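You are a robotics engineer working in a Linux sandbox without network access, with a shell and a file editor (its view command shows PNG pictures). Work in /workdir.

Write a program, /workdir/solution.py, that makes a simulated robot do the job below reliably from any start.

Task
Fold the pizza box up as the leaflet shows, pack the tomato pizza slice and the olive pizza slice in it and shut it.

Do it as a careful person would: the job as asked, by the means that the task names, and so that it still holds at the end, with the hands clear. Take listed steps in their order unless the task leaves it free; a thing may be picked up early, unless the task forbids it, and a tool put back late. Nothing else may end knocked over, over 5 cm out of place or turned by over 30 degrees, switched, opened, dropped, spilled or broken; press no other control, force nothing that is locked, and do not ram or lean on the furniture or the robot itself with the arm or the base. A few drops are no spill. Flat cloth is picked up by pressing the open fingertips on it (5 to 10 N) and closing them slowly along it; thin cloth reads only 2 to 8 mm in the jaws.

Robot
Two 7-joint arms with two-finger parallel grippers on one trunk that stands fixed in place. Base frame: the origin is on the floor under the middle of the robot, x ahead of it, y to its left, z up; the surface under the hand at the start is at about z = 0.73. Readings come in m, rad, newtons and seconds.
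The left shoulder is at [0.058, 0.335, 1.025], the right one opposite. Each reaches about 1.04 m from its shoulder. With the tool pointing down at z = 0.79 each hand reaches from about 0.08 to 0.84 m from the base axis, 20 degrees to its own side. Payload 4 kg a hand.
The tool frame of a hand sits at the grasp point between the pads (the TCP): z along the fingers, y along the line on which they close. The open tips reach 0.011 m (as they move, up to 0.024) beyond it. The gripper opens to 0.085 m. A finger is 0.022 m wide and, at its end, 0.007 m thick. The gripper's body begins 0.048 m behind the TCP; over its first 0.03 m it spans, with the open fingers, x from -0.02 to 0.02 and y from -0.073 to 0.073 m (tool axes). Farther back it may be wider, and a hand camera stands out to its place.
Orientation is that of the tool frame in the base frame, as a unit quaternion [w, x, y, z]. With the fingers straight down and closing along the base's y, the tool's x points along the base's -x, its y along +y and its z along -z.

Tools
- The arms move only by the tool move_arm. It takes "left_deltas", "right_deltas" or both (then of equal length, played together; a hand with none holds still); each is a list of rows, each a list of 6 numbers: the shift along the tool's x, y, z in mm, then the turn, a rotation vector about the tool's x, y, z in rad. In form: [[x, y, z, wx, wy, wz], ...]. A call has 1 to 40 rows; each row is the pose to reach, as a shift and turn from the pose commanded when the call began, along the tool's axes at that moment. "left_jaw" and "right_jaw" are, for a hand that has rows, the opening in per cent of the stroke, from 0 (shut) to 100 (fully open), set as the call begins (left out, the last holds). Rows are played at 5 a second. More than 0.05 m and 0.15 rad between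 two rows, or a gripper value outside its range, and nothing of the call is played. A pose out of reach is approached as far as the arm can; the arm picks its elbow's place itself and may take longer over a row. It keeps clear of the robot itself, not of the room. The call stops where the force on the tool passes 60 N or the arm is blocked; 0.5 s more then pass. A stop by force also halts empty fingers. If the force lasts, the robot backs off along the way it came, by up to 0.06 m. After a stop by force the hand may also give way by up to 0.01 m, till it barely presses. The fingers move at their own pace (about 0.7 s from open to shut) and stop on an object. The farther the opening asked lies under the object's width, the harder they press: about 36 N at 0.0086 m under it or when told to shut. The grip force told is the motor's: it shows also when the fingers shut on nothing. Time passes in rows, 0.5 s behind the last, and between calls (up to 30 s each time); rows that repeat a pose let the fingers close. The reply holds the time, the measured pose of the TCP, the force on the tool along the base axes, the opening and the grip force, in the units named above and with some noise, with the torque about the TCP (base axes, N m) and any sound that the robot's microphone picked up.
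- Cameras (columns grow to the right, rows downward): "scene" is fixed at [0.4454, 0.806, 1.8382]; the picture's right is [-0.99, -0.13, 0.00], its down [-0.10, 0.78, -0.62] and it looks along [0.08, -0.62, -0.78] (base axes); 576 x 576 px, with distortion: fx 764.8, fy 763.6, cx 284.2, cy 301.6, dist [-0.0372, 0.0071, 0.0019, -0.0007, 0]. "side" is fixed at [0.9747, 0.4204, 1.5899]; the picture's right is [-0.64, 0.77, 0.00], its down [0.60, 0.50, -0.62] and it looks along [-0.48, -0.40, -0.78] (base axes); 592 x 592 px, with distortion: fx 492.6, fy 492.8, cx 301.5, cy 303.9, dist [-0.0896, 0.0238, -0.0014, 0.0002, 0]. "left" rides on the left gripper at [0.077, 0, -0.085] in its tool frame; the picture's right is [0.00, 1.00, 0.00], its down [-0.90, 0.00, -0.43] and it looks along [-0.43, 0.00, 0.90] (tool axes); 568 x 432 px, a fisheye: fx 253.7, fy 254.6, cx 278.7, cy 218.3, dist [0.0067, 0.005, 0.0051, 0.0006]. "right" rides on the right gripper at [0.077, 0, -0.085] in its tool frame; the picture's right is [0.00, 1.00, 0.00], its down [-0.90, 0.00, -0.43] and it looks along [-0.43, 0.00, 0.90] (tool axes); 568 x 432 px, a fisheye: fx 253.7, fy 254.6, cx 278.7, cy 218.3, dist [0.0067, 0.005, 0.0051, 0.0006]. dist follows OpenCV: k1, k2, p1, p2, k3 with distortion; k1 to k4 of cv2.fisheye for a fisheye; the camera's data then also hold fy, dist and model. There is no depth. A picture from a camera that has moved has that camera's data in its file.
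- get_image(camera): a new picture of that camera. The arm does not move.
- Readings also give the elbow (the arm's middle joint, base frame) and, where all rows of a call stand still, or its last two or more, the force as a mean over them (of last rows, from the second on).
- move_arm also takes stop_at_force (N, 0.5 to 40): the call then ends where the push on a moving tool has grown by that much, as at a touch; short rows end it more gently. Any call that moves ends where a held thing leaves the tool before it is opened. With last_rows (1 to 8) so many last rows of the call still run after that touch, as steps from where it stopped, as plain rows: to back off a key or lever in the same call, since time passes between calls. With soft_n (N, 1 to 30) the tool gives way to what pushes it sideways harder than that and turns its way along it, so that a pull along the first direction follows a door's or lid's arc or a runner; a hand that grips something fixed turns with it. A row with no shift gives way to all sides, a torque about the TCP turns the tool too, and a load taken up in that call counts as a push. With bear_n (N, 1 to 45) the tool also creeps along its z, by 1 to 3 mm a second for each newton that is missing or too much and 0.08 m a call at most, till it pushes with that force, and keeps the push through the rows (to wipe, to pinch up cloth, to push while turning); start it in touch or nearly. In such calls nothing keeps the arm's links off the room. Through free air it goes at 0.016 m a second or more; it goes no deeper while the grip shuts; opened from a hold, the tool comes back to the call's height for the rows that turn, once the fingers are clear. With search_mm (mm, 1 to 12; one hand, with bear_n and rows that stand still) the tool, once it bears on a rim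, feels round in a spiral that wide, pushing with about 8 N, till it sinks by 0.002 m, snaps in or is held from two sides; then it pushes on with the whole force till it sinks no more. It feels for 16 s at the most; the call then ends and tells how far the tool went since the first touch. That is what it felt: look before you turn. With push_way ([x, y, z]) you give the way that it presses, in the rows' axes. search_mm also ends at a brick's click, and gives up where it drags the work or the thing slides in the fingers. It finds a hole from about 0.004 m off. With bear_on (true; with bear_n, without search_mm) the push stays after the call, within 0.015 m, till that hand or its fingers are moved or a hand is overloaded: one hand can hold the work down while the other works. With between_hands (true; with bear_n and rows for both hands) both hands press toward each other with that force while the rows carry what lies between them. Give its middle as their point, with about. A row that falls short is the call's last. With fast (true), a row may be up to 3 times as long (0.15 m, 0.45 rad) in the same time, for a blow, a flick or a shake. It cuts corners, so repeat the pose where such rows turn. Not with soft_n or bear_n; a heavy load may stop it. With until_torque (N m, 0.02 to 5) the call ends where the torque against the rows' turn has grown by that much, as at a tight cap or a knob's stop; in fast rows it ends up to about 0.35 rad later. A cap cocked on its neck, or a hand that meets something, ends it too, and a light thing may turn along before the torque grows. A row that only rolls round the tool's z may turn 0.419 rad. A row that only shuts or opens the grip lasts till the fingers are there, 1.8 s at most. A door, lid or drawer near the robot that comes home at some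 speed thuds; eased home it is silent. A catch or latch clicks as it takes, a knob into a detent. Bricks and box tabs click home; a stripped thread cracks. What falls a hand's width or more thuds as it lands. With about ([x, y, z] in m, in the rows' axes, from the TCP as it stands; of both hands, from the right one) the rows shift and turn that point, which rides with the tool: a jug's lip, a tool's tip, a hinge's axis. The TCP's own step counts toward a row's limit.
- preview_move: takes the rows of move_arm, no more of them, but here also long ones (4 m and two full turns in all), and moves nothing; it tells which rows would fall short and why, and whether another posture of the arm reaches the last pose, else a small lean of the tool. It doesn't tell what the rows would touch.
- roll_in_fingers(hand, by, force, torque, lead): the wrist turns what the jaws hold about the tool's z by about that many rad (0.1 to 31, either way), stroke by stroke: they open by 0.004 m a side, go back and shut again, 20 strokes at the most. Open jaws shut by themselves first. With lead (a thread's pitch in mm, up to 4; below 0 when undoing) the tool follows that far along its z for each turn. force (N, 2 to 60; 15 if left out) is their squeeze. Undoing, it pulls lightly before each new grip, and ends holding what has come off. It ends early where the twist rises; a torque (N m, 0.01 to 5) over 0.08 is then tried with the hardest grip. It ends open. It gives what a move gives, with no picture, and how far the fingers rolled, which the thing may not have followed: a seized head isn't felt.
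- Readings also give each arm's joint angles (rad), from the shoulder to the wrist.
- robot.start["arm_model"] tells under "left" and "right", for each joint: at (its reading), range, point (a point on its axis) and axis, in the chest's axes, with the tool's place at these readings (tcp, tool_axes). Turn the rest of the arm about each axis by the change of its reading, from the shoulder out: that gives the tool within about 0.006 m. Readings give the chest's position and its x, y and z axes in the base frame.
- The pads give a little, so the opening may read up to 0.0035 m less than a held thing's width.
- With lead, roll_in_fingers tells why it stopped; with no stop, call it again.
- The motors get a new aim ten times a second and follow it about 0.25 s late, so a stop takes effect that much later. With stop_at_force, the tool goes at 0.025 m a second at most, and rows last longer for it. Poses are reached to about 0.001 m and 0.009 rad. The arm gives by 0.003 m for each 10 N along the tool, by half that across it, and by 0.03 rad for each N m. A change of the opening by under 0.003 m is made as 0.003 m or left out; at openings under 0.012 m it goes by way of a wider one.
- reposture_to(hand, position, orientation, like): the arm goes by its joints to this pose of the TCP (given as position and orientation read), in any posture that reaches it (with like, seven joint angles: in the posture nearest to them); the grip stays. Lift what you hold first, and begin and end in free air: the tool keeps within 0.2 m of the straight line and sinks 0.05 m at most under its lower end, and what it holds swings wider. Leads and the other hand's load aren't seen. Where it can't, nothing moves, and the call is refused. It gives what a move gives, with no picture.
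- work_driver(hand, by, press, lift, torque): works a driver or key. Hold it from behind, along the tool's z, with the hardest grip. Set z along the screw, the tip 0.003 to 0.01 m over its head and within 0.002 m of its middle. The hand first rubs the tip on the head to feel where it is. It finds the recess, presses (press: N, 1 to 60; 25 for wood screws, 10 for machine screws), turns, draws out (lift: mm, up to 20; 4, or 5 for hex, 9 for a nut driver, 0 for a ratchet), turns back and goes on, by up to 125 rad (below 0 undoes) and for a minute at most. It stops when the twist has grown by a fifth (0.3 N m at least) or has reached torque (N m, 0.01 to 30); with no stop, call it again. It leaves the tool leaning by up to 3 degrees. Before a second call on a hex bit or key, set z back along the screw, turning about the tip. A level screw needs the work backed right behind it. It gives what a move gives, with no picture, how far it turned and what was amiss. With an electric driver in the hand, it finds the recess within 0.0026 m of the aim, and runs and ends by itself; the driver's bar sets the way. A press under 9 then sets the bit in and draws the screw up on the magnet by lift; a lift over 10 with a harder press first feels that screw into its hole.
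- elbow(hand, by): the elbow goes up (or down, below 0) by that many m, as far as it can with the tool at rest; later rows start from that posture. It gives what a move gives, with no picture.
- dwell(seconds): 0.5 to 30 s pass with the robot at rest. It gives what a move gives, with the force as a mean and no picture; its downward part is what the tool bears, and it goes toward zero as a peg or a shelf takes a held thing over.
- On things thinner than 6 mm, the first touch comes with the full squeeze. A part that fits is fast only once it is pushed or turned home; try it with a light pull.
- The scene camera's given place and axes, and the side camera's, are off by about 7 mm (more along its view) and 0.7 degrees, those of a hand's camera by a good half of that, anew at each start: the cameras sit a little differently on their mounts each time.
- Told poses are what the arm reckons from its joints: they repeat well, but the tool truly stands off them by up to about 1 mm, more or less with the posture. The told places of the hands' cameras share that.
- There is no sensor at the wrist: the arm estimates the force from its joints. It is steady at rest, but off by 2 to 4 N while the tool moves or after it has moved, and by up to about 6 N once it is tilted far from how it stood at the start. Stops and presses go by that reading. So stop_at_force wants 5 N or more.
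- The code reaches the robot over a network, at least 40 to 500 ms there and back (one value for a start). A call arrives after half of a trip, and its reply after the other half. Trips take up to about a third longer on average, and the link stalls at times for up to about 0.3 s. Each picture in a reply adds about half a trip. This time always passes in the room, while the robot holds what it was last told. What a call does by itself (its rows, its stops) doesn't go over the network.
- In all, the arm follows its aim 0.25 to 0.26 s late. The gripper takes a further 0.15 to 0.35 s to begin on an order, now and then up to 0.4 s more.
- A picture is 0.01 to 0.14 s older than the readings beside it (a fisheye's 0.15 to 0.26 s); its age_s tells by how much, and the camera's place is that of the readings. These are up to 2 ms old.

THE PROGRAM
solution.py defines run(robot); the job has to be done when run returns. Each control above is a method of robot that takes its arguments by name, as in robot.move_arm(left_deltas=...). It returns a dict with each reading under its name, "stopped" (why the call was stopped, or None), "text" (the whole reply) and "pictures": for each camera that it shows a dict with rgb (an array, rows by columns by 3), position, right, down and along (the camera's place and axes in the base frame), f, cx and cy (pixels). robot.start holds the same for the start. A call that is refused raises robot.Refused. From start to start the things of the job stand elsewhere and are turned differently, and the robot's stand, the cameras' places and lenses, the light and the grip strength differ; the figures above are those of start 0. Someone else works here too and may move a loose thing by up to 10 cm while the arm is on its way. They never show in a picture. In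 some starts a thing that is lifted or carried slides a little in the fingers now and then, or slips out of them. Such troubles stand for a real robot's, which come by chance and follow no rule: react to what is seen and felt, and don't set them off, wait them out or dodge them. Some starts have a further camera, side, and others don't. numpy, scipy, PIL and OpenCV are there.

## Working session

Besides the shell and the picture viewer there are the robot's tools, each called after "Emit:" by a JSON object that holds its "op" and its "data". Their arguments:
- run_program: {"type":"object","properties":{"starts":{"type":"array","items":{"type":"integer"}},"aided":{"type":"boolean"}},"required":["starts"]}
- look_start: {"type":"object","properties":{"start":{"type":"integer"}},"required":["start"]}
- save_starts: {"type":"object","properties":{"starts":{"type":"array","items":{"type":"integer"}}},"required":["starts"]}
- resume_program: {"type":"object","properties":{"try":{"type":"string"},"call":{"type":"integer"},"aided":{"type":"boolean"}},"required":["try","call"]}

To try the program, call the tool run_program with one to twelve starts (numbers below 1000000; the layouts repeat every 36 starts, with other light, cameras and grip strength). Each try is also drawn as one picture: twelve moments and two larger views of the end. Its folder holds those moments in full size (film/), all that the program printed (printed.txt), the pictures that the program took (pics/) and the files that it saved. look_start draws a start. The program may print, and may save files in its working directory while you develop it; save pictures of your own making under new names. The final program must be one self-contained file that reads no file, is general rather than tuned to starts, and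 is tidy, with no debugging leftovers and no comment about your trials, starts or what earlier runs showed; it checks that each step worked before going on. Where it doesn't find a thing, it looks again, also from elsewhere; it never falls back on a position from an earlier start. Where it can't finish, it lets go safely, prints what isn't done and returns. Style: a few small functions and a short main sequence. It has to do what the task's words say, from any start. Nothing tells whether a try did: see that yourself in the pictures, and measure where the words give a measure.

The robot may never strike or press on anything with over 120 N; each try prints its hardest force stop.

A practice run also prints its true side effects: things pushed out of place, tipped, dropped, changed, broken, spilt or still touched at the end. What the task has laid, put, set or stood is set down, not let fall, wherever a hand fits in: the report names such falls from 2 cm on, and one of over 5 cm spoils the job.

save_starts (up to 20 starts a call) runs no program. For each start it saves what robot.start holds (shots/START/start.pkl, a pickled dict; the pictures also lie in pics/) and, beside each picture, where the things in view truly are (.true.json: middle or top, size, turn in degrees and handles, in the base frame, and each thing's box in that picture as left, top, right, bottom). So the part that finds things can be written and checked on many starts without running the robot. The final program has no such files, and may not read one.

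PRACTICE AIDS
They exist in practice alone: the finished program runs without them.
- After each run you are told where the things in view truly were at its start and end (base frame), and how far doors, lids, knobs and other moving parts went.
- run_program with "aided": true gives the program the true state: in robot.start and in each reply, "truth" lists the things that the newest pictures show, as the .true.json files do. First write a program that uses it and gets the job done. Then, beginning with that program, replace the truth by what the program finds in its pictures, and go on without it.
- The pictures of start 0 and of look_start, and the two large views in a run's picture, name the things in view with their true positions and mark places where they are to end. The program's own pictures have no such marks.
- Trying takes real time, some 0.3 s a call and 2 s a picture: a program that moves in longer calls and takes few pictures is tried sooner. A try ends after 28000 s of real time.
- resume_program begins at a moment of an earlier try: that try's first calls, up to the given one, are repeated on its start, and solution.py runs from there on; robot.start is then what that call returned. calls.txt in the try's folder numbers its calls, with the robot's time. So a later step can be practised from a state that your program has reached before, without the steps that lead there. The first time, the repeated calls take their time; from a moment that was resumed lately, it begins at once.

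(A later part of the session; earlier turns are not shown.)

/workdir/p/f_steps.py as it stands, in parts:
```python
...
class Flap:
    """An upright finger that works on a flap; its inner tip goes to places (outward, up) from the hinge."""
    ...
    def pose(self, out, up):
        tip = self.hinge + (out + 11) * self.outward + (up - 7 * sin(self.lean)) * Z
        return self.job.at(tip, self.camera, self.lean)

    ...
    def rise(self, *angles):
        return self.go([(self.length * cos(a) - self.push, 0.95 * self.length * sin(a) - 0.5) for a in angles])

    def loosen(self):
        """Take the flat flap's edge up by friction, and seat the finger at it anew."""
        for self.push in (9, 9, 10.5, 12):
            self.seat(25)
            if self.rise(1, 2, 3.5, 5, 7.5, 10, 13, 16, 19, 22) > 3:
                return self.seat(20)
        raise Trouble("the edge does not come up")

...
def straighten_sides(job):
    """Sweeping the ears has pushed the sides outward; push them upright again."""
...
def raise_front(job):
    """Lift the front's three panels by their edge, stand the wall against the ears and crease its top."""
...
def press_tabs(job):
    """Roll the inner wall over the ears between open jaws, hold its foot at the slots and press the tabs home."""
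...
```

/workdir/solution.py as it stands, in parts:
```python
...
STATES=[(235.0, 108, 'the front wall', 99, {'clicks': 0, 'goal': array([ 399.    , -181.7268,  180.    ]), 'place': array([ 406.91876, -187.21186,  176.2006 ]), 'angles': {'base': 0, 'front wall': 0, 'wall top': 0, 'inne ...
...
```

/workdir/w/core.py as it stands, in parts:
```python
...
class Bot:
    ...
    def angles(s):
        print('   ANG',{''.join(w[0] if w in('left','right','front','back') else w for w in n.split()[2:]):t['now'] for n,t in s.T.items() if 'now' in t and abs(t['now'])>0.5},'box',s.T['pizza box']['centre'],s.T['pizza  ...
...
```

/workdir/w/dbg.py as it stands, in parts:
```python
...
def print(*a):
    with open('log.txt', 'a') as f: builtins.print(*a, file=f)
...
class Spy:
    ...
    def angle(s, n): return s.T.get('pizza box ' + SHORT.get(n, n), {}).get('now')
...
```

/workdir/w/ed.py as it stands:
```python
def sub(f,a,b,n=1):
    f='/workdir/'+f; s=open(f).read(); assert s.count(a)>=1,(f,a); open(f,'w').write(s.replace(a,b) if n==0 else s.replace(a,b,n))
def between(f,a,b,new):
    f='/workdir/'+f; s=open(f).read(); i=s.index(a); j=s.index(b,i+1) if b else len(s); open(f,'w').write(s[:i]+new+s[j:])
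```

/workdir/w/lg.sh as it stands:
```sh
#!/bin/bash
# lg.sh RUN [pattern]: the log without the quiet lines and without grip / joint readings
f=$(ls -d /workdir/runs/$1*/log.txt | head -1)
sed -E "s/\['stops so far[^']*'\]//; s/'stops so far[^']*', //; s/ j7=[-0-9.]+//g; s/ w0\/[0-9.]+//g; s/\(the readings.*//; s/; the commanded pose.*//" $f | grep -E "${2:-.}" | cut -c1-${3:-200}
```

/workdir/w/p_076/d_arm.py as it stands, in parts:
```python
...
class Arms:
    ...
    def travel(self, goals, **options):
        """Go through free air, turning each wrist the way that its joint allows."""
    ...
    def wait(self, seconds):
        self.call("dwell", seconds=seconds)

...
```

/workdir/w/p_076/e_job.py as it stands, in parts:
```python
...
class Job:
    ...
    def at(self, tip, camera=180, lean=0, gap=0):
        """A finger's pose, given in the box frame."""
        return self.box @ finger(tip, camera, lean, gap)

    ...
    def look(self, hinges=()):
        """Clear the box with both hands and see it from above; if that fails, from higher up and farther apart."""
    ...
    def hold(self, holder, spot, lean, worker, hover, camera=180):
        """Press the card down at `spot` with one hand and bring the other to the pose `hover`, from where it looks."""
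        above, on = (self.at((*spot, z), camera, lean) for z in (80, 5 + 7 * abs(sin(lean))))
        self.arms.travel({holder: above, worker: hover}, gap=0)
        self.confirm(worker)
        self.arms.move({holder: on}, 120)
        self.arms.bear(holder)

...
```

Emit:
{"op": "resume_program", "data": {"try": "078_start727", "call": 122, "aided": true}}

```text
start 727: the program ran to its end; ended at 293 s after 13 calls; force stops 0; side effects: pizza box is still touched; picture: runs/085_start727/film.png
truly, at the start (base frame, m): pizza box middle [0.388, -0.208, 0.731], turned -180.0 degrees; tomato pizza slice middle [0.353, 0.158, 0.75], turned 166.0 degrees; pizza box inside top [0.388, -0.209, 0.732], turned -180.0 degrees; olive pizza slice middle [0.371, 0.242, 0.75], turned 171.0 degrees; pizza box leaflet middle [0.662, -0.217, 0.863], turned -87.0 degrees; pizza box left side middle [0.505, -0.207, 0.731], turned to 0.0 degrees (shut 90.0, open 0.0); pizza box left back ear middle [0.506, -0.327, 0.731], turned to 0.0 degrees (shut 90.0, open 0.0); pizza box back wall middle [0.389, -0.329, 0.731], turned to -0.0 degrees (shut 90.0, open 0.0); pizza box left front ear middle [0.504, -0.086, 0.731], turned to -0.0 degrees (shut 90.0, open 0.0); serving board middle [0.362, 0.2, 0.736], turned 78.0 degrees; pizza box front wall middle [0.387, -0.087, 0.731], turned to -0.0 degrees (shut 90.0, open 0.0); bottle pump middle [0.501, 0.52, 0.796], turned 0.0 degrees; pizza box wall top middle [0.387, -0.059, 0.731], turned to -0.0 degrees (shut 90.0, open 0.0); pizza box left lid wing middle [0.498, -0.449, 0.731], turned to 0.0 degrees (shut 90.0, open 0.0); pizza box right side middle [0.271, -0.209, 0.731], turned to 0.0 degrees (shut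 90.0, open 0.0); pizza box inner wall middle [0.387, -0.031, 0.731], turned to -0.0 degrees (shut 90.0, open 0.0)
truly, at the end (base frame, m): pizza box middle [0.36, -0.17, 0.731], turned 176.0 degrees; tomato pizza slice middle [0.353, 0.158, 0.75], turned 166.0 degrees; pizza box inside top [0.36, -0.171, 0.732], turned 176.0 degrees; olive pizza slice middle [0.371, 0.242, 0.75], turned 171.0 degrees; pizza box back wall middle [0.352, -0.29, 0.731], turned to 0.3 degrees (shut 90.0, open 0.0); pizza box right back ear middle [0.29, -0.256, 0.757], turned to 93.0 degrees (shut 90.0, open 0.0); pizza box left back ear middle [0.417, -0.265, 0.757], turned to 93.0 degrees (shut 90.0, open 0.0); pizza box right side middle [0.269, -0.164, 0.757], turned to 89.7 degrees (shut 90.0, open 0.0); pizza box left side middle [0.451, -0.176, 0.757], turned to 89.7 degrees (shut 90.0, open 0.0); pizza box inner wall middle [0.371, -0.005, 0.767], turned to 3.1 degrees (shut 90.0, open 0.0); pizza box wall top middle [0.37, -0.024, 0.746], turned to 31.0 degrees (shut 90.0, open 0.0); pizza box front wall middle [0.368, -0.05, 0.737], turned to 14.3 degrees (shut 90.0, open 0.0); pizza box right front ear middle [0.304, -0.079, 0.757], turned to 100.4 degrees (shut 90.0, open 0.0); pizza box left front ear middle [0.428, -0.084, 0.757], turned to 93.5 degrees (shut 90.0, open 0.0); pizza box lid middle [0.344, -0.407, 0.731], turned to -0.3 degrees (shut 90.0, open 0.0); pizza box right lid wing middle [0.235, -0.403, 0.731], turned to 0.2 degrees (shut 90.0, open 0.0)
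truly, parts that move: pizza box left side turns from 90 (shut) to 0 (open) degrees: 0 at the start, 0 to 149.9 on the way, 89.7 at the end; pizza box left back ear turns from 90 (shut) to 0 (open) degrees: 0 at the start, -27.7 to 157.1 on the way, 93 at the end; pizza box back wall turns from 90 (shut) to 0 (open) degrees: -0 at the start, -0.1 to 0.4 on the way, 0.3 at the end; pizza box left front ear turns from 90 (shut) to 0 (open) degrees: -0 at the start, -27.7 to 158.4 on the way, 93.5 at the end; pizza box front wall turns from 90 (shut) to 0 (open) degrees: -0 at the start, -0.1 to 29.7 on the way, 14.3 at the end; pizza box wall top turns from 90 (shut) to 0 (open) degrees: -0 at the start, -0 to 64 on the way, 31 at the end; pizza box left lid wing turns from 90 (shut) to 0 (open) degrees: 0 at the start, 0 to 0.4 on the way, 0.4 at the end; pizza box right side turns from 90 (shut) to 0 (open) degrees: 0 at the start, 0 to 149.7 on the way, 89.7 at the end
```

```bash
cd /workdir; w/lg.sh 084 '^#'; w/lg.sh 085 '^#'
```

```text
# [95. 28.] [0, 15, 18] [1. 8. 2.]
# [91. 35.] [0, 15, 29] [1. 5. 1.]
# [86. 44.] [2, 15, 38] [ 2.  3. -2.]
# [76. 53.] [7, 14, 48] [-1.  2. -1.]
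# [64. 62.] [13, 14, 56] [ 0. -0. -1.]
# [49. 70.] [20, 13, 63] [ 1. -1. -0.]
# [28. 77.] [33, 13, 69] [ 0.  0. -0.]
# [ 3. 79.] [13, -1, 33] [ 0. -2. -1.]
# [-23.  70.] [13, -1, 33] [-0. -1.  0.]
# [-38  63] [13, -1, 33] [-0. -0. -0.]
# [-36  42] [13, -1, 33] [-1. -2.  0.]
# [ 80 120] [13, -1, 33] [ 0.  0. -2.]
# [95. 28.] [3, 14, 14] [ 0.  7. -1.]
# [91. 35.] [4, 19, 16] [ 0.  7. -0.]
# [86. 44.] [5, 28, 16] [ 1.  6. -0.]
# [76. 53.] [8, 38, 17] [ 1.  4. -1.]
# [64. 62.] [11, 50, 16] [-1.  5. -0.]
# [49. 70.] [18, 58, 16] [-0.  5.  1.]
# [28. 77.] [30, 64, 15] [ 0.  4. -0.]
# [ 3. 79.] [14, 31, 3] [2. 3. 0.]
# [-23.  70.] [14, 31, 3] [-1.  3.  1.]
# [-38  63] [14, 31, 3] [-1.  3. -0.]
# [-36  42] [14, 31, 3] [1. 2. 0.]
# [ 80 120] [14, 31, 3] [ 0.  0. -2.]
```

```bash
cd /workdir; for f in runs/0[4-8]*/log.txt; do python3 - $f <<'E'
import sys,re
t=open(sys.argv[1]).read()
m=re.search(r'#STEP the front wall(.*?)(#STEP the inner wall(.*?)(#STEP|#END)|#END)',t,re.S)
if m and m[3]:
    a={}; out=[]
    for l in m[1].split('\n'):
        for k,v in re.findall(r'(fwall|wtop|iwall)=(-?\d+)',l): a[k]=int(v)
        if 'raise_front.go' in l and 'fwall=' in l: out.append((a.get('fwall'),a.get('wtop'),a.get('iwall')))
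    if len(out)!=2 or (out[-1][2] or 0)>12: print(sys.argv[1][5:-8],out,'presses',len(re.findall('press_tabs.bear',m[3])),re.findall(r'heard[^\]]*',m[3]))
E
done
```

```text
046_start40 [(28, 17, 39), (38, 17, 84), (15, 5, 42), (61, 12, 61), (72, 12, 70), (84, 12, 70), (88, 12, 74), (91, 12, 78), (46, 6, 43)] presses 0 []
047_start40 [(91, 30, 26), (51, 15, 13)] presses 0 ["heard: click, click'"]
049_start39 [(91, 42, 58), (48, 38, 38)] presses 0 ["heard: click, click'"]
049_start55 [(90, 38, 79), (50, 19, 52)] presses 0 []
049_start63 [(91, 29, 75), (49, 23, 52)] presses 0 ["heard: click, click'"]
054_start64 [(91, 39, 63), (48, 35, 37)] presses 0 ["heard: click, click'"]
074_start167 [(90, 101, 27), (51, 59, 13)] presses 0 ["heard: click, click'"]
074_start169 [(7, 6, 6), (89, 94, 22), (48, 56, 10)] presses 0 ["heard: click, click'"]
```

```bash
cd /workdir; cp -r p w/p_078; python3 - <<'E'
import sys; sys.path.insert(0,'w')
from ed import *
between('p/f_steps.py','def raise_front(job):','def press_tabs(job):','''def raise_front(job):
    """Bend the front's three panels up by their edge, take them anew from lower down, stand the wall against
    the ears and crease its top."""
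    inner, flat = Flap(job, "left", (0, -149), -Y, 53.5, 90), not job.angles["inner wall"]
    job.hold("right", (0, 50), 30, "left", job.at((125, -50, 110)))
    straighten_sides(job)
    job.arms.travel({"left": inner.pose(60, 120)})
    if flat:
        inner.loosen()
    front = Flap(job, "left", inner.hinge[:2] + (0, 54.4), -Y, 107.9, 90)
    job.angles.update({"front wall": 10, "wall top": 15, "inner wall": 8})
    if flat:
        front.rise(1, 2, 3.5, 5.5, 7.5, 10, 13, 16, 20, 24, 28, 33, 38, 44)
        job.arms.wait(3)
    front.go([(116, 85), (116, 2)], 100)
    way = [(98, 2), (92, 17), (84, 34), (70, 52), (57, 62), (42, 71), (25, 78), (3, 81), (-22, 76),
           (-38, 63), (-39.4, 52), (-36, 42)]
    front.go(way)
    job.arms.wait(8)
    front.go([*way[-2:-7:-1], (75, 80), (80, 120)], 70)
    job.angles.update({"front wall": 50, "wall top": 58})


''')
E
cat > w/exp.py <<'E'

_go = Flap.go
def go(f, places, speed=50):
    if f.length > 100 and len(places) == 12:
        for p in places:
            r = _go(f, [p], speed)
            print('#', p, [round(f.job.robot.angle(n)) for n in ("front wall", "wall top", "inner wall")], np.round(f.job.arms.reading["left_contact_force"]))
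        return r
    return _go(f, places, speed)
Flap.go = go
E
grep -H "#STEP the front wall" runs/079*/log.txt runs/080*/log.txt; python3 w/mk.py exp 079_start729:108:2
```

```text
runs/079_start724/log.txt:#STEP the front wall call 106 t224
runs/079_start727/log.txt:#STEP the front wall call 107 t234
runs/079_start729/log.txt:#STEP the front wall call 108 t235
runs/080_start12/log.txt:#STEP the front wall call 110 t240
runs/080_start25/log.txt:#STEP the front wall call 106 t237
runs/080_start4/log.txt:#STEP the front wall call 106 t258
runs/080_start6/log.txt:#STEP the front wall call 121 t298
runs/080_start724/log.txt:#STEP the front wall call 106 t227
```

Emit:
{"op": "resume_program", "data": {"try": "079_start729", "call": 108, "aided": true}}

```text
start 729: the program ran to its end; ended at 358 s after 65 calls; force stops 0; side effects: none; picture: runs/086_start729/film.png
truly, at the start (base frame, m): pizza box middle [0.397, -0.149, 0.731], turned 167.0 degrees; tomato pizza slice middle [0.475, 0.139, 0.75], turned -167.0 degrees; pizza box inside top [0.397, -0.15, 0.732], turned 167.0 degrees; olive pizza slice middle [0.453, 0.222, 0.75], turned -162.0 degrees; pizza box left back ear middle [0.484, -0.292, 0.731], turned to 0.0 degrees (shut 90.0, open 0.0); serving board middle [0.464, 0.181, 0.736], turned 105.0 degrees; pizza box left side middle [0.511, -0.175, 0.731], turned to 0.0 degrees (shut 90.0, open 0.0); pizza box back wall middle [0.37, -0.267, 0.731], turned to -0.0 degrees (shut 90.0, open 0.0); bottle pump middle [0.551, 0.47, 0.796], turned 0.0 degrees; pizza box leaflet middle [0.738, -0.269, 0.863], turned -107.0 degrees; pizza box left lid wing middle [0.448, -0.409, 0.731], turned to 0.0 degrees (shut 90.0,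 open 0.0); pizza box left front ear middle [0.538, -0.057, 0.731], turned to -0.0 degrees (shut 90.0, open 0.0); pizza box lid middle [0.344, -0.381, 0.731], turned to 0.0 degrees (shut 90.0, open 0.0); pizza box front wall middle [0.424, -0.031, 0.731], turned to -0.0 degrees (shut 90.0, open 0.0); pizza box inner wall middle [0.437, 0.023, 0.731], turned to -0.0 degrees (shut 90.0, open 0.0); pizza box right back ear middle [0.256, -0.24, 0.731], turned to 0.0 degrees (shut 90.0, open 0.0)
truly, at the end (base frame, m): pizza box middle [0.408, -0.187, 0.731], turned 176.0 degrees; tomato pizza slice middle [0.475, 0.139, 0.75], turned -167.0 degrees; pizza box inside top [0.408, -0.188, 0.732], turned 176.0 degrees; olive pizza slice middle [0.453, 0.222, 0.75], turned -162.0 degrees; pizza box wall top middle [0.414, -0.095, 0.783], turned to 97.0 degrees (shut 90.0, open 0.0); pizza box right front ear middle [0.353, -0.09, 0.757], turned to 89.6 degrees (shut 90.0, open 0.0); pizza box front wall middle [0.414, -0.092, 0.757], turned to 89.5 degrees (shut 90.0, open 0.0); pizza box inner wall middle [0.414, -0.097, 0.757], turned to 83.0 degrees (shut 90.0, open 0.0); pizza box left front ear middle [0.476, -0.099, 0.757], turned to 89.6 degrees (shut 90.0, open 0.0); pizza box right side middle [0.317, -0.181, 0.757], turned to 90.0 degrees (shut 90.0, open 0.0); pizza box lid middle [0.392, -0.424, 0.731], turned to 0.0 degrees (shut 90.0, open 0.0); pizza box right back ear middle [0.339, -0.273, 0.757], turned to 93.2 degrees (shut 90.0, open 0.0); pizza box back wall middle [0.4, -0.307, 0.731], turned to -0.0 degrees (shut 90.0, open 0.0); pizza box left back ear middle [0.465, -0.281, 0.757], turned to 93.6 degrees (shut 90.0, open 0.0); pizza box right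 lid wing middle [0.283, -0.42, 0.731], turned to 0.2 degrees (shut 90.0, open 0.0); pizza box left side middle [0.499, -0.193, 0.757], turned to 90.0 degrees (shut 90.0, open 0.0)
truly, parts that move: pizza box left back ear turns from 90 (shut) to 0 (open) degrees: 0 at the start, -27.7 to 158.9 on the way, 93.6 at the end; pizza box left side turns from 90 (shut) to 0 (open) degrees: 0 at the start, 0 to 149.9 on the way, 90 at the end; pizza box back wall turns from 90 (shut) to 0 (open) degrees: -0 at the start, -2.4 to 0.4 on the way, -0 at the end; pizza box left lid wing turns from 90 (shut) to 0 (open) degrees: 0 at the start, 0 to 0.3 on the way, 0.3 at the end; pizza box left front ear turns from 90 (shut) to 0 (open) degrees: -0 at the start, -27.7 to 157.3 on the way, 89.6 at the end; pizza box lid turns from 90 (shut) to 0 (open) degrees: 0 at the start, -0.4 to 0.1 on the way, 0 at the end; pizza box front wall turns from 90 (shut) to 0 (open) degrees: -0 at the start, -0.1 to 90.7 on the way, 89.5 at the end; pizza box inner wall turns from 90 (shut) to 0 (open) degrees: -0 at the start, -0 to 106.9 on the way, 83 at the end
```

```bash
cd /workdir; w/lg.sh 086 'wall|wtop|^[#!*]' 150
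```

```text
#STEP the front wall call 108 t235
 123 t261 go.go l F[3, 9, 2] wtop=11 iwall=11 
 124 t262 go.go l F[0, 0, 0] wtop=0 iwall=0 
 126 t267 go.go l F[0, 1, -1] fwall=26 wtop=28 iwall=14 
 128 t273 go.go l F[-1, -1, 0] fwall=7 wtop=11 iwall=2 
 129 t274 go.go l F[-1, 5, 1] fwall=-0 wtop=19 iwall=8 
# (98, 2) [0, 19, 8] [-1.  5.  1.]
 130 t275 go.go l F[0, 4, 0] fwall=4 wtop=25 iwall=12 
# (92, 17) [4, 25, 12] [0. 4. 0.]
 131 t276 go.go l F[0, 1, -1] fwall=15 
# (84, 34) [15, 25, 12] [ 0.  1. -1.]
 132 t277 go.go l F[-2, 1, 0] fwall=27 
# (70, 52) [27, 26, 12] [-2.  1.  0.]
 133 t278 go.go l F[-1, 1, 2] fwall=36 
# (57, 62) [36, 27, 13] [-1.  1.  2.]
 134 t280 go.go l F[-1, 1, 1] fwall=46 
# (42, 71) [46, 26, 12] [-1.  1.  1.]
 135 t280 go.go l F[0, 0, 0] fwall=61 wtop=22 iwall=9 
# (25, 78) [61, 22, 9] [0. 0. 0.]
 136 t282 go.go l F[0, -1, -1] fwall=78 
# (3, 81) [78, 19, 7] [ 0. -1. -1.]
 137 t283 go.go l F[0, 1, 2] fwall=91 wtop=30 iwall=13 ffear=95 
# (-22, 76) [91, 30, 13] [0. 1. 2.]
 138 t284 go.go l F[1, -1, 0] wtop=61 
# (-38, 63) [91, 61, 14] [ 1. -1.  0.]
 139 t285 go.go l F[1, -1, 4] wtop=77 
# (-39.4, 52) [90, 77, 13] [ 1. -1.  4.]
 140 t286 go.go l F[0, -4, 11] wtop=93 ffear=92 
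# (-36, 42) [90, 93, 13] [ 0. -4. 11.]
 142 t299 go.go l F[0, -2, -1] fwall=51 wtop=55 iwall=4 nfear=97 
-146 see lr [ 407.5 -187.3  176.2] err [ 0.5  0.7 -0.1] 479 fwall 50/51 
#STEP the inner wall call 146 t304
 152 t321 lock_front.press_tabs l F[0, 1, -2] w32/0.4 fwall=82 wtop=59 
 153 t322 lock_front.press_tabs l F[0, -1, -1] w32/0.1 fwall=85 wtop=71 
 154 t324 lock_front.press_tabs l F[1, 0, 0] w32/0.3 wtop=83 iwall=7 
 155 t326 lock_front.press_tabs l F[-2, -1, 3] w32/0.6 fwall=88 wtop=94 iwall=12 
 156 t327 lock_front.press_tabs l F[-3, -4, 9] w33/2.6 wtop=75 iwall=47 
 157 t329 lock_front.press_tabs l F[0, -1, 2] w32/0.7 wtop=88 iwall=59 nfear=90 ffear=90 
 158 t330 lock_front.press_tabs l F[1, -2, 1] w32/1.1 wtop=93 
 159 t332 lock_front.press_tabs l F[1, -7, -1] w19/2.6 iwall=69 
 160 t334 lock_front.press_tabs l F[-1, -6, -1] w6/33.6 wtop=74 iwall=107 
 163 t340 press_tabs.bear r F[-5, -5, 40] wtop=76 iwall=104 
!164 t342 press_tabs.grip l F[0, 3, -2] w9/1.0 wtop=98 iwall=82 box[409, -186, 734, 176, 2] ['heard: click, click']
-173 see lr [ 408.9 -186.   175.8] err [ 1.1  1.  -0.3] 529 fwall 90/90 
#END call 173 t357 {'fwall': 90, 'wtop': 97, 'iwall': 83, 'bwall': 0, 'lid': 0, 'nside': 90, 'nwing': 0, 'nbear': 93, 'nfear': 90, 'fside': 90, 'fwing
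```

```bash
cd /workdir; cp w/exp.py w/exp_way.py; cat >> w/exp.py <<'E'
_sv = survey
def survey(job):
    _sv(job); job.angles.update({"front wall": 50, "wall top": 58, "inner wall": 8}); job.look(["front wall"])
_run2 = run
def run(robot):
    STATES[:] = [min(STATES, key=lambda s: abs(s[4]['place'][0] - 30 - 1000 * robot.start['left_position'][0]))]
    _run2(robot)
E
python3 w/mk.py exp 079_start729:108:2 079_start727:107:2
```

```text
(no output)
```

Emit:
{"op": "resume_program", "data": {"try": "078_start729", "call": 132, "aided": true}}

```text
start 729: the program ran to its end; ended at 517 s after 125 calls; force stops 0; side effects: none; picture: runs/087_start729/film.png
truly, at the start (base frame, m): pizza box middle [0.397, -0.149, 0.731], turned 167.0 degrees; tomato pizza slice middle [0.475, 0.139, 0.75], turned -167.0 degrees; pizza box inside top [0.397, -0.15, 0.732], turned 167.0 degrees; olive pizza slice middle [0.453, 0.222, 0.75], turned -162.0 degrees; pizza box left back ear middle [0.484, -0.292, 0.731], turned to 0.0 degrees (shut 90.0, open 0.0); serving board middle [0.464, 0.181, 0.736], turned 105.0 degrees; pizza box left side middle [0.511, -0.175, 0.731], turned to 0.0 degrees (shut 90.0, open 0.0); pizza box back wall middle [0.37, -0.267, 0.731], turned to -0.0 degrees (shut 90.0, open 0.0); bottle pump middle [0.551, 0.47, 0.796], turned 0.0 degrees; pizza box leaflet middle [0.738, -0.269, 0.863], turned -107.0 degrees; pizza box left lid wing middle [0.448, -0.409, 0.731], turned to 0.0 degrees (shut 90.0, open 0.0); pizza box left front ear middle [0.538, -0.057, 0.731], turned to -0.0 degrees (shut 90.0, open 0.0); pizza box lid middle [0.344, -0.381, 0.731], turned to 0.0 degrees (shut 90.0, open 0.0); pizza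 box front wall middle [0.424, -0.031, 0.731], turned to -0.0 degrees (shut 90.0, open 0.0); pizza box inner wall middle [0.437, 0.023, 0.731], turned to -0.0 degrees (shut 90.0, open 0.0); pizza box right back ear middle [0.256, -0.24, 0.731], turned to 0.0 degrees (shut 90.0, open 0.0)
truly, at the end (base frame, m): pizza box middle [0.404, -0.189, 0.731], turned 178.0 degrees; tomato pizza slice middle [0.475, 0.139, 0.75], turned -167.0 degrees; pizza box inside top [0.404, -0.19, 0.732], turned 178.0 degrees; olive pizza slice middle [0.453, 0.222, 0.75], turned -162.0 degrees; pizza box inner wall middle [0.408, -0.055, 0.79], turned to 59.9 degrees (shut 90.0, open 0.0); pizza box wall top middle [0.409, -0.051, 0.763], turned to 8.3 degrees (shut 90.0, open 0.0); pizza box right front ear middle [0.345, -0.096, 0.757], turned to 91.7 degrees (shut 90.0, open 0.0); pizza box front wall middle [0.408, -0.073, 0.746], turned to 36.0 degrees (shut 90.0, open 0.0); pizza box left front ear middle [0.469, -0.099, 0.757], turned to 90.1 degrees (shut 90.0, open 0.0); pizza box right side middle [0.313, -0.186, 0.757], turned to 89.8 degrees (shut 90.0, open 0.0); pizza box right back ear middle [0.337, -0.277, 0.757], turned to 93.3 degrees (shut 90.0, open 0.0); pizza box lid middle [0.395, -0.427, 0.731], turned to -0.2 degrees (shut 90.0, open 0.0); pizza box left back ear middle [0.464, -0.282, 0.757], turned to 93.1 degrees (shut 90.0, open 0.0); pizza box back wall middle [0.399, -0.31, 0.731], turned to 0.1 degrees (shut 90.0, open 0.0); pizza box right lid wing middle [0.287, -0.427, 0.731], turned to 0.1 degrees (shut 90.0, open 0.0); pizza box left side middle [0.495, -0.192, 0.757], turned to 88.8 degrees (shut 90.0, open 0.0)
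truly, parts that move: pizza box left back ear turns from 90 (shut) to 0 (open) degrees: 0 at the start, 0 to 93.3 on the way, 93.1 at the end; pizza box left side turns from 90 (shut) to 0 (open) degrees: 0 at the start, 0 to 91.5 on the way, 88.8 at the end; pizza box back wall turns from 90 (shut) to 0 (open) degrees: -0 at the start, -0 to 0.3 on the way, 0.1 at the end; pizza box left lid wing turns from 90 (shut) to 0 (open) degrees: 0 at the start, 0 to 0.4 on the way, 0.4 at the end; pizza box left front ear turns from 90 (shut) to 0 (open) degrees: -0 at the start, -0 to 91.9 on the way, 90.1 at the end; pizza box lid turns from 90 (shut) to 0 (open) degrees: 0 at the start, -0.3 to 0 on the way, -0.2 at the end; pizza box front wall turns from 90 (shut) to 0 (open) degrees: -0 at the start, -0.1 to 90.6 on the way, 36 at the end; pizza box inner wall turns from 90 (shut) to 0 (open) degrees: -0 at the start, -0 to 111.4 on the way, 59.9 at the end
```

Emit:
{"op": "resume_program", "data": {"try": "078_start727", "call": 128, "aided": true}}

```text
start 727: the program ran to its end; ended at 403 s after 61 calls; force stops 0; side effects: none; picture: runs/088_start727/film.png
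truly, at the start (base frame, m): pizza box middle [0.388, -0.208, 0.731], turned -180.0 degrees; tomato pizza slice middle [0.353, 0.158, 0.75], turned 166.0 degrees; pizza box inside top [0.388, -0.209, 0.732], turned -180.0 degrees; olive pizza slice middle [0.371, 0.242, 0.75], turned 171.0 degrees; pizza box leaflet middle [0.662, -0.217, 0.863], turned -87.0 degrees; pizza box left side middle [0.505, -0.207, 0.731], turned to 0.0 degrees (shut 90.0, open 0.0); pizza box left back ear middle [0.506, -0.327, 0.731], turned to 0.0 degrees (shut 90.0, open 0.0); pizza box back wall middle [0.389, -0.329, 0.731], turned to -0.0 degrees (shut 90.0, open 0.0); pizza box left front ear middle [0.504, -0.086, 0.731], turned to -0.0 degrees (shut 90.0, open 0.0); serving board middle [0.362, 0.2, 0.736], turned 78.0 degrees; pizza box front wall middle [0.387, -0.087, 0.731], turned to -0.0 degrees (shut 90.0, open 0.0); bottle pump middle [0.501, 0.52, 0.796], turned 0.0 degrees; pizza box wall top middle [0.387, -0.059, 0.731], turned to -0.0 degrees (shut 90.0, open 0.0); pizza box left lid wing middle [0.498, -0.449, 0.731], turned to 0.0 degrees (shut 90.0, open 0.0); pizza box right side middle [0.271, -0.209, 0.731], turned to 0.0 degrees (shut 90.0, open 0.0); pizza box inner wall middle [0.387, -0.031, 0.731], turned to -0.0 degrees (shut 90.0, open 0.0)
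truly, at the end (base frame, m): pizza box middle [0.359, -0.17, 0.731], turned 176.0 degrees; tomato pizza slice middle [0.353, 0.158, 0.75], turned 166.0 degrees; pizza box inside top [0.359, -0.171, 0.732], turned 176.0 degrees; olive pizza slice middle [0.371, 0.242, 0.75], turned 171.0 degrees; pizza box wall top middle [0.367, -0.078, 0.783], turned to 97.0 degrees (shut 90.0, open 0.0); pizza box right front ear middle [0.305, -0.073, 0.756], turned to 89.6 degrees (shut 90.0, open 0.0); pizza box front wall middle [0.367, -0.075, 0.757], turned to 89.5 degrees (shut 90.0, open 0.0); pizza box inner wall middle [0.366, -0.08, 0.757], turned to 83.4 degrees (shut 90.0, open 0.0); pizza box left front ear middle [0.428, -0.083, 0.757], turned to 89.6 degrees (shut 90.0, open 0.0); pizza box right side middle [0.269, -0.163, 0.757], turned to 91.0 degrees (shut 90.0, open 0.0); pizza box lid middle [0.341, -0.407, 0.731], turned to 0.0 degrees (shut 90.0, open 0.0); pizza box right back ear middle [0.29, -0.255, 0.756], turned to 92.9 degrees (shut 90.0, open 0.0); pizza box back wall middle [0.35, -0.29, 0.731], turned to -0.0 degrees (shut 90.0, open 0.0); pizza box left back ear middle [0.415, -0.265, 0.757], turned to 92.9 degrees (shut 90.0, open 0.0); pizza box right lid wing middle [0.232, -0.402, 0.731], turned to 0.2 degrees (shut 90.0, open 0.0); pizza box left side middle [0.45, -0.177, 0.757], turned to 90.4 degrees (shut 90.0, open 0.0)
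truly, parts that move: pizza box left side turns from 90 (shut) to 0 (open) degrees: 0 at the start, 0 to 91.3 on the way, 90.4 at the end; pizza box left back ear turns from 90 (shut) to 0 (open) degrees: 0 at the start, 0 to 93 on the way, 92.9 at the end; pizza box back wall turns from 90 (shut) to 0 (open) degrees: -0 at the start, -3 to 0.4 on the way, -0 at the end; pizza box left front ear turns from 90 (shut) to 0 (open) degrees: -0 at the start, -0 to 97.4 on the way, 89.6 at the end; pizza box front wall turns from 90 (shut) to 0 (open) degrees: -0 at the start, -0.1 to 90.7 on the way, 89.5 at the end; pizza box wall top turns from 90 (shut) to 0 (open) degrees: -0 at the start, -0 to 102.9 on the way, 97 at the end; pizza box left lid wing turns from 90 (shut) to 0 (open) degrees: 0 at the start, 0 to 0.3 on the way, 0.3 at the end; pizza box right side turns from 90 (shut) to 0 (open) degrees: 0 at the start, 0 to 91.5 on the way, 91 at the end
```

```bash
cd /workdir; for r in 087 088; do w/lg.sh $r 'wall|wtop|^[#!*]' 120 | grep -v "go.go"; done
```

```text
 109 t299 look.lift l F[-3, -1, -2] r F[2, -1, 1] fwall=3 iwall=11 nside=90 nbear=94 nfear=95 fside=89 fbear=93 ffear=92
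-112 see lr [ 403.2 -188.4  177.8] err [ 0.2  0.7 -0.3] 391 fwall 2/3 wtop 58/-0 
#STEP the front wall call 112 t300
# (98, 2) [0, 2, 14] [-1.  8.  2.]
# (92, 17) [0, 8, 28] [0. 8. 3.]
# (84, 34) [5, 14, 34] [-0.  3.  1.]
# (70, 52) [16, 16, 39] [ 1. -1.  0.]
# (57, 62) [24, 17, 42] [ 0.  1. -0.]
# (42, 71) [36, 17, 43] [-1.  1. -0.]
# (25, 78) [48, 17, 44] [-1. -1.  1.]
# (3, 81) [64, 17, 45] [-1. -2.  2.]
# (-22, 76) [82, 17, 47] [-0. -2.  2.]
# (-38, 63) [90, 20, 62] [-0. -2.  0.]
# (-39.4, 52) [91, 26, 77] [ 1. -1.  4.]
# (-36, 42) [86, 24, 108] [-0. -2.  4.]
 137 t345 raise_front.wait l F[0, -2, 4] wtop=23 iwall=111 
-142 see lr [ 403.3 -189.2  177.8] err [ 0.3  0.4 -0.2] 483 fwall 24/36 wtop 58/9 iwall 8/63 
# (98, 2) [36, 9, 63] [ 0. -0. -0.]
# (92, 17) [36, 9, 63] [ 0. -2. -2.]
# (84, 34) [36, 9, 63] [-1. -2. -0.]
# (70, 52) [36, 9, 63] [-1. -0. -1.]
# (57, 62) [36, 9, 63] [-1. -1. -0.]
# (42, 71) [36, 9, 63] [ 2. -2. -2.]
# (25, 78) [42, 9, 63] [-1. -1.  0.]
# (3, 81) [55, 10, 68] [-2. -1. -1.]
# (-22, 76) [66, 11, 75] [ 0.  1. -2.]
# (-38, 63) [67, 14, 90] [-2.  1. -0.]
# (-39.4, 52) [67, 16, 100] [-1. -1.  1.]
# (-36, 42) [67, 16, 100] [-3. -2. 14.]
-172 see lr [ 403.6 -188.5  177.8] err [0.4 0.9 0. ] 480 fwall 26/36 wtop 58/8 iwall 8/61 
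# (98, 2) [36, 8, 61] [ 1. -0.  0.]
# (92, 17) [36, 8, 61] [-1. -2.  0.]
# (84, 34) [36, 8, 61] [-1. -2. -1.]
# (70, 52) [36, 8, 61] [-0. -2. -1.]
# (57, 62) [36, 8, 61] [ 0. -1. -1.]
# (42, 71) [36, 8, 61] [-1. -2. -1.]
# (25, 78) [44, 8, 61] [-0. -1. -1.]
# (3, 81) [56, 9, 66] [ 0. -2. -0.]
# (-22, 76) [66, 11, 75] [-1.  0. -1.]
# (-38, 63) [68, 14, 89] [-1. -1. -0.]
# (-39.4, 52) [67, 16, 100] [-3. -2.  2.]
# (-36, 42) [67, 16, 100] [-5. -2. 15.]
-202 see lr [ 404.  -188.5  177.8] err [ 0.2  0.7 -0.2] 483 fwall 27/36 wtop 58/8 iwall 8/61 
# (98, 2) [36, 8, 61] [-1. -2. -0.]
# (92, 17) [36, 8, 61] [-1. -1.  1.]
# (84, 34) [36, 8, 61] [-1. -3. -1.]
# (70, 52) [36, 8, 61] [-1. -1. -1.]
# (57, 62) [36, 8, 61] [ 0. -1. -1.]
# (42, 71) [36, 8, 61] [-1. -2.  0.]
# (25, 78) [44, 8, 62] [-1.  0.  0.]
# (3, 81) [55, 9, 67] [-2. -0. -1.]
# (-22, 76) [66, 11, 76] [-2. -2. -0.]
# (-38, 63) [69, 14, 88] [-0. -3. -1.]
# (-39.4, 52) [69, 16, 99] [ 1. -2.  1.]
# (-36, 42) [69, 16, 100] [-2. -3. 14.]
-232 see lr [ 403.9 -188.3  177.7] err [ 0.1  0.7 -0.3] 477 fwall 28/36 wtop 58/8 iwall 8/60 
Stopped: the front wall did not work. Not done: the front wall, the inner wall.
#END call 233 t517 {'fwall': 36, 'wtop': 8, 'iwall': 60, 'bwall': 0, 'lid': 0, 'nside': 90, 'nwing': 0, 'nbear': 93, 'nf
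 108 t292 look.lift l F[0, 1, -1] r F[2, 0, -1] fwall=8 wtop=9 nside=90 nbear=93 nfear=100 fside=90 fbear=93 ffear=94 bo
-111 see lr [ 360.4 -171.1  175.9] err [ 0.8 -0.7 -0.1] 389 fwall 8/8 wtop 58/9 
#STEP the front wall call 111 t294
# (98, 2) [0, 18, 8] [-1. 10.  2.]
# (92, 17) [4, 25, 12] [-2.  7. -1.]
# (84, 34) [15, 26, 12] [-1.  5.  1.]
# (70, 52) [29, 25, 12] [-0.  3. -2.]
# (57, 62) [36, 27, 12] [ 0.  2. -2.]
# (42, 71) [47, 26, 12] [-1.  3.  0.]
# (25, 78) [61, 22, 10] [1. 3. 0.]
# (3, 81) [78, 21, 9] [ 2.  3. -0.]
# (-22, 76) [91, 30, 13] [0. 7. 1.]
# (-38, 63) [91, 62, 14] [1. 3. 1.]
# (-39.4, 52) [91, 78, 12] [1. 3. 4.]
# (-36, 42) [90, 93, 13] [-2.  0. 11.]
-141 see lr [ 360.1 -171.   175.6] err [ 0.5 -0.6 -0.4] 463 fwall 52/51 
#STEP the inner wall call 141 t348
 147 t365 lock_front.press_tabs l F[-1, 1, -3] w32/0.1 fwall=83 wtop=60 
 148 t367 lock_front.press_tabs l F[1, 2, -2] w32/0.0 fwall=86 wtop=72 
 149 t369 lock_front.press_tabs l F[-3, 1, 0] w32/0.2 wtop=84 iwall=8 
 150 t371 lock_front.press_tabs l F[-2, 3, 3] w32/0.6 fwall=90 wtop=98 iwall=12 
 151 t372 lock_front.press_tabs l F[-2, 2, 5] w33/0.6 wtop=93 iwall=38 
 152 t374 lock_front.press_tabs l F[-1, 0, 3] w32/0.4 wtop=103 nfear=92 
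 153 t375 lock_front.press_tabs l F[1, 1, 4] w32/0.3 iwall=48 
 154 t377 lock_front.press_tabs l F[0, -3, -1] w20/8.8 wtop=98 iwall=65 nfear=90 ffear=90 
 155 t379 lock_front.press_tabs l F[-2, 1, -3] w6/30.9 wtop=74 iwall=106 
 158 t384 press_tabs.bear r F[-4, -5, 42] wtop=78 iwall=103 
!159 t387 press_tabs.grip l F[-2, 4, 0] w9/1.9 wtop=98 iwall=82 bwall=-3 box[360, -169, 735, 176, 3] ['heard: click, cli
 161 t391 press_tabs.lift r F[0, 0, 1] bwall=-0 box[359, -170, 731, 176, 0] 
*168 see lr [ 363.  -170.2  174.8] err [ 3.6 -0.3 -0.7] 562 fwall 90/90 
#END call 168 t402 {'fwall': 90, 'wtop': 97, 'iwall': 83, 'bwall': 0, 'lid': 0, 'nside': 91, 'nwing': 0, 'nbear': 93, 'n
```

```bash
cd /workdir; python3 - <<'E'
import sys; sys.path.insert(0,'w')
from ed import *
between('p/f_steps.py','''    front.go([(116, 85), (116, 2)], 100)''','''    job.angles.update({"front wall": 50''','''    front.go([(116, 85), (116, 2)], 100)
    front.go([(98, 2), (92, 17), (84, 34), (70, 52), (57, 62), (42, 71), (25, 78), (3, 81), (-15, 78)])
    front.go([(25, 80), (105, 85), (105, 22)], 100)
    front.go([(40, 25), (20, 33), (3, 40), (3, 62), (-10, 63), (-22, 61), (-36, 55), (-36, 42)])
    job.arms.wait(8)
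    front.go([(-39, 52), (-38, 63), (-22, 76), (3, 81), (75, 80), (80, 120)], 70)
''')
sub('w/exp.py','len(places) == 12','len(places) in (8, 9)')
sub('w/exp_way.py','len(places) == 12','len(places) in (8, 9)')
E
python3 w/mk.py exp 079_start729:108:2 079_start727:107:2
```

```text
(no output)
```

Emit:
{"op": "resume_program", "data": {"try": "078_start729", "call": 132, "aided": true}}

```text
start 729: the program ran to its end; ended at 416 s after 67 calls; force stops 0; side effects: none; picture: runs/089_start729/film.png
truly, at the start (base frame, m): pizza box middle [0.397, -0.149, 0.731], turned 167.0 degrees; tomato pizza slice middle [0.475, 0.139, 0.75], turned -167.0 degrees; pizza box inside top [0.397, -0.15, 0.732], turned 167.0 degrees; olive pizza slice middle [0.453, 0.222, 0.75], turned -162.0 degrees; pizza box left back ear middle [0.484, -0.292, 0.731], turned to 0.0 degrees (shut 90.0, open 0.0); serving board middle [0.464, 0.181, 0.736], turned 105.0 degrees; pizza box left side middle [0.511, -0.175, 0.731], turned to 0.0 degrees (shut 90.0, open 0.0); pizza box back wall middle [0.37, -0.267, 0.731], turned to -0.0 degrees (shut 90.0, open 0.0); bottle pump middle [0.551, 0.47, 0.796], turned 0.0 degrees; pizza box leaflet middle [0.738, -0.269, 0.863], turned -107.0 degrees; pizza box left lid wing middle [0.448, -0.409, 0.731], turned to 0.0 degrees (shut 90.0, open 0.0); pizza box left front ear middle [0.538, -0.057, 0.731], turned to -0.0 degrees (shut 90.0, open 0.0); pizza box lid middle [0.344, -0.381, 0.731], turned to 0.0 degrees (shut 90.0, open 0.0); pizza box front wall middle [0.424, -0.031, 0.731], turned to -0.0 degrees (shut 90.0, open 0.0); pizza box inner wall middle [0.437, 0.023, 0.731], turned to -0.0 degrees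 (shut 90.0, open 0.0); pizza box right back ear middle [0.256, -0.24, 0.731], turned to 0.0 degrees (shut 90.0, open 0.0)
truly, at the end (base frame, m): pizza box middle [0.404, -0.188, 0.731], turned 178.0 degrees; tomato pizza slice middle [0.475, 0.139, 0.75], turned -167.0 degrees; pizza box inside top [0.404, -0.19, 0.732], turned 178.0 degrees; olive pizza slice middle [0.453, 0.222, 0.75], turned -162.0 degrees; pizza box wall top middle [0.407, -0.096, 0.783], turned to 97.0 degrees (shut 90.0, open 0.0); pizza box right front ear middle [0.345, -0.094, 0.757], turned to 89.6 degrees (shut 90.0, open 0.0); pizza box front wall middle [0.407, -0.094, 0.757], turned to 89.5 degrees (shut 90.0, open 0.0); pizza box inner wall middle [0.407, -0.098, 0.757], turned to 83.1 degrees (shut 90.0, open 0.0); pizza box left front ear middle [0.469, -0.098, 0.757], turned to 89.6 degrees (shut 90.0, open 0.0); pizza box lid middle [0.395, -0.426, 0.731], turned to 0.0 degrees (shut 90.0, open 0.0); pizza box right side middle [0.313, -0.185, 0.757], turned to 89.9 degrees (shut 90.0, open 0.0); pizza box right back ear middle [0.337, -0.277, 0.757], turned to 93.4 degrees (shut 90.0, open 0.0); pizza box back wall middle [0.4, -0.309, 0.731], turned to -0.0 degrees (shut 90.0, open 0.0); pizza box left back ear middle [0.464, -0.281, 0.757], turned to 93.1 degrees (shut 90.0, open 0.0); pizza box right lid wing middle [0.287, -0.426, 0.731], turned to 0.2 degrees (shut 90.0, open 0.0); pizza box left side middle [0.495, -0.192, 0.757], turned to 89.9 degrees (shut 90.0, open 0.0)
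truly, parts that move: pizza box left back ear turns from 90 (shut) to 0 (open) degrees: 0 at the start, 0 to 93.3 on the way, 93.1 at the end; pizza box left side turns from 90 (shut) to 0 (open) degrees: 0 at the start, 0 to 91.5 on the way, 89.9 at the end; pizza box back wall turns from 90 (shut) to 0 (open) degrees: -0 at the start, -2.9 to 0.3 on the way, -0 at the end; pizza box left lid wing turns from 90 (shut) to 0 (open) degrees: 0 at the start, 0 to 0.4 on the way, 0.4 at the end; pizza box left front ear turns from 90 (shut) to 0 (open) degrees: -0 at the start, -0 to 97.6 on the way, 89.6 at the end; pizza box lid turns from 90 (shut) to 0 (open) degrees: 0 at the start, -0.4 to 0.2 on the way, 0 at the end; pizza box front wall turns from 90 (shut) to 0 (open) degrees: -0 at the start, -0.1 to 90.7 on the way, 89.5 at the end; pizza box inner wall turns from 90 (shut) to 0 (open) degrees: -0 at the start, -0 to 106.5 on the way, 83.1 at the end
```

```bash
cd /workdir; for r in 089; do w/lg.sh $r 'wall|wtop|^[#!*]' 120 | grep -v "go.go" | head -70; done
```

```text
 109 t299 look.lift l F[-3, -1, -2] r F[2, -1, 1] fwall=3 iwall=11 nside=90 nbear=94 nfear=95 fside=89 fbear=93 ffear=92
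-112 see lr [ 403.2 -188.4  177.8] err [ 0.2  0.7 -0.3] 391 fwall 2/3 wtop 58/-0 
#STEP the front wall call 112 t300
# (98, 2) [0, 2, 14] [-2.  7.  0.]
# (92, 17) [0, 8, 27] [-1.  8.  4.]
# (84, 34) [4, 14, 36] [0. 0. 1.]
# (70, 52) [16, 16, 39] [-1.  2. -1.]
# (57, 62) [24, 17, 44] [ 0. -1. -0.]
# (42, 71) [35, 17, 44] [-1.  1.  1.]
# (25, 78) [48, 17, 44] [-0.  0.  1.]
# (3, 81) [63, 17, 47] [-1. -2.  2.]
# (-15, 78) [76, 17, 49] [ 0. -1.  2.]
# (40, 25) [41, 14, 41] [1. 4. 6.]
# (20, 33) [69, 7, 24] [-0.  2. -1.]
# (3, 40) [87, 6, 24] [ 2.  0. -1.]
# (3, 62) [84, 5, 24] [-0. -0.  0.]
# (-10, 63) [91, 14, 33] [-0.  4.  0.]
# (-22, 61) [91, 26, 50] [0. 3. 3.]
# (-36, 55) [91, 33, 57] [-2.  2.  4.]
# (-36, 42) [87, 77, 53] [-2. -1.  2.]
-148 see lr [ 404.  -188.6  177.8] err [ 0.8  0.5 -0.2] 473 fwall 49/49 iwall 8/28 
#STEP the inner wall call 148 t362
 154 t378 lock_front.press_tabs l F[1, 1, -2] w32/0.1 fwall=82 
 155 t380 lock_front.press_tabs l F[2, 1, -2] w32/0.0 fwall=84 wtop=52 iwall=31 
 156 t382 lock_front.press_tabs l F[0, -1, 1] w32/0.2 wtop=60 iwall=36 
 157 t384 lock_front.press_tabs l F[0, -1, 1] w32/0.6 fwall=88 wtop=73 iwall=43 
 158 t385 lock_front.press_tabs l F[-3, 0, 2] w32/0.6 wtop=86 iwall=48 
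 159 t386 lock_front.press_tabs l F[-2, -3, 1] w32/0.4 wtop=94 
 160 t388 lock_front.press_tabs l F[-1, 0, 2] w32/0.0 wtop=99 iwall=53 
 161 t389 lock_front.press_tabs l F[1, -5, -2] w20/5.5 iwall=66 
 162 t392 lock_front.press_tabs l F[-2, 0, 0] w6/34.1 wtop=74 iwall=106 
 165 t397 press_tabs.bear r F[-4, -7, 45] wtop=77 iwall=103 
!166 t400 press_tabs.grip l F[-3, 0, 0] w9/1.3 wtop=98 iwall=82 bwall=-3 box[404, -188, 735, 178, 3] ['heard: click, cli
 168 t403 press_tabs.lift r F[0, 1, 3] bwall=-0 box[404, -188, 731, 178, 0] 
-175 see lr [ 404.5 -187.4  177.8] err [ 0.5  1.  -0.2] 525 fwall 90/90 
#END call 175 t415 {'fwall': 90, 'wtop': 97, 'iwall': 83, 'bwall': 0, 'lid': 0, 'nside': 90, 'nwing': 0, 'nbear': 93, 'n
```

```bash
cd /workdir; grep -E "joint 4 at its end" runs/0[5-8]*/log.txt | sed -E 's/ [lr] F.*\[.(left|right) hand out of reach[^(]*\(row [0-9]+: / \1 /' | cut -c1-190
```

```text
runs/052_start39/log.txt:!13 t36 lay_out.drag right joint 4 at its end (1 is at the shoulder); short by 0.005 m and 0.0 rad)']
runs/052_start64/log.txt:!94 t192 fold_ear.sweep left joint 4 at its end (1 is at the shoulder); short by 0.01 m and 0.0 rad)']
runs/052_start64/log.txt:!95 t194 look.lift left joint 4 at its end (1 is at the shoulder); short by 0.034 m and 0.0 rad)']
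runs/055_start39/log.txt:!13 t36 lay_out.drag right joint 4 at its end (1 is at the shoulder); short by 0.007 m and 0.0 rad)']
runs/058_start114/log.txt:!154 t338 look.lift left joint 4 at its end (1 is at the shoulder); short by 0.033 m and 0.0 rad)']
runs/058_start114/log.txt:!155 t341 look.lift left joint 4 at its end (1 is at the shoulder); short by 0.035 m and 0.0 rad)']
runs/058_start114/log.txt:!157 t344 lift left joint 4 at its end (1 is at the shoulder); short by 0.012 m and 0.0 rad)']
runs/059_start114/log.txt:!333 t693 back_lid.lift_lid left joint 4 at its end (1 is at the shoulder); short by 0.011 m and 0.0 rad)']
runs/059_start114/log.txt:!341 t711 back_lid.lift_lid left joint 4 at its end (1 is at the shoulder); short by 0.009 m and 0.0 rad)']
runs/059_start114/log.txt:!349 t728 back_lid.lift_lid left joint 4 at its end (1 is at the shoulder); short by 0.009 m and 0.0 rad)']
runs/059_start114/log.txt:!357 t747 back_lid.lift_lid left joint 4 at its end (1 is at the shoulder); short by 0.009 m and 0.0 rad)']
```

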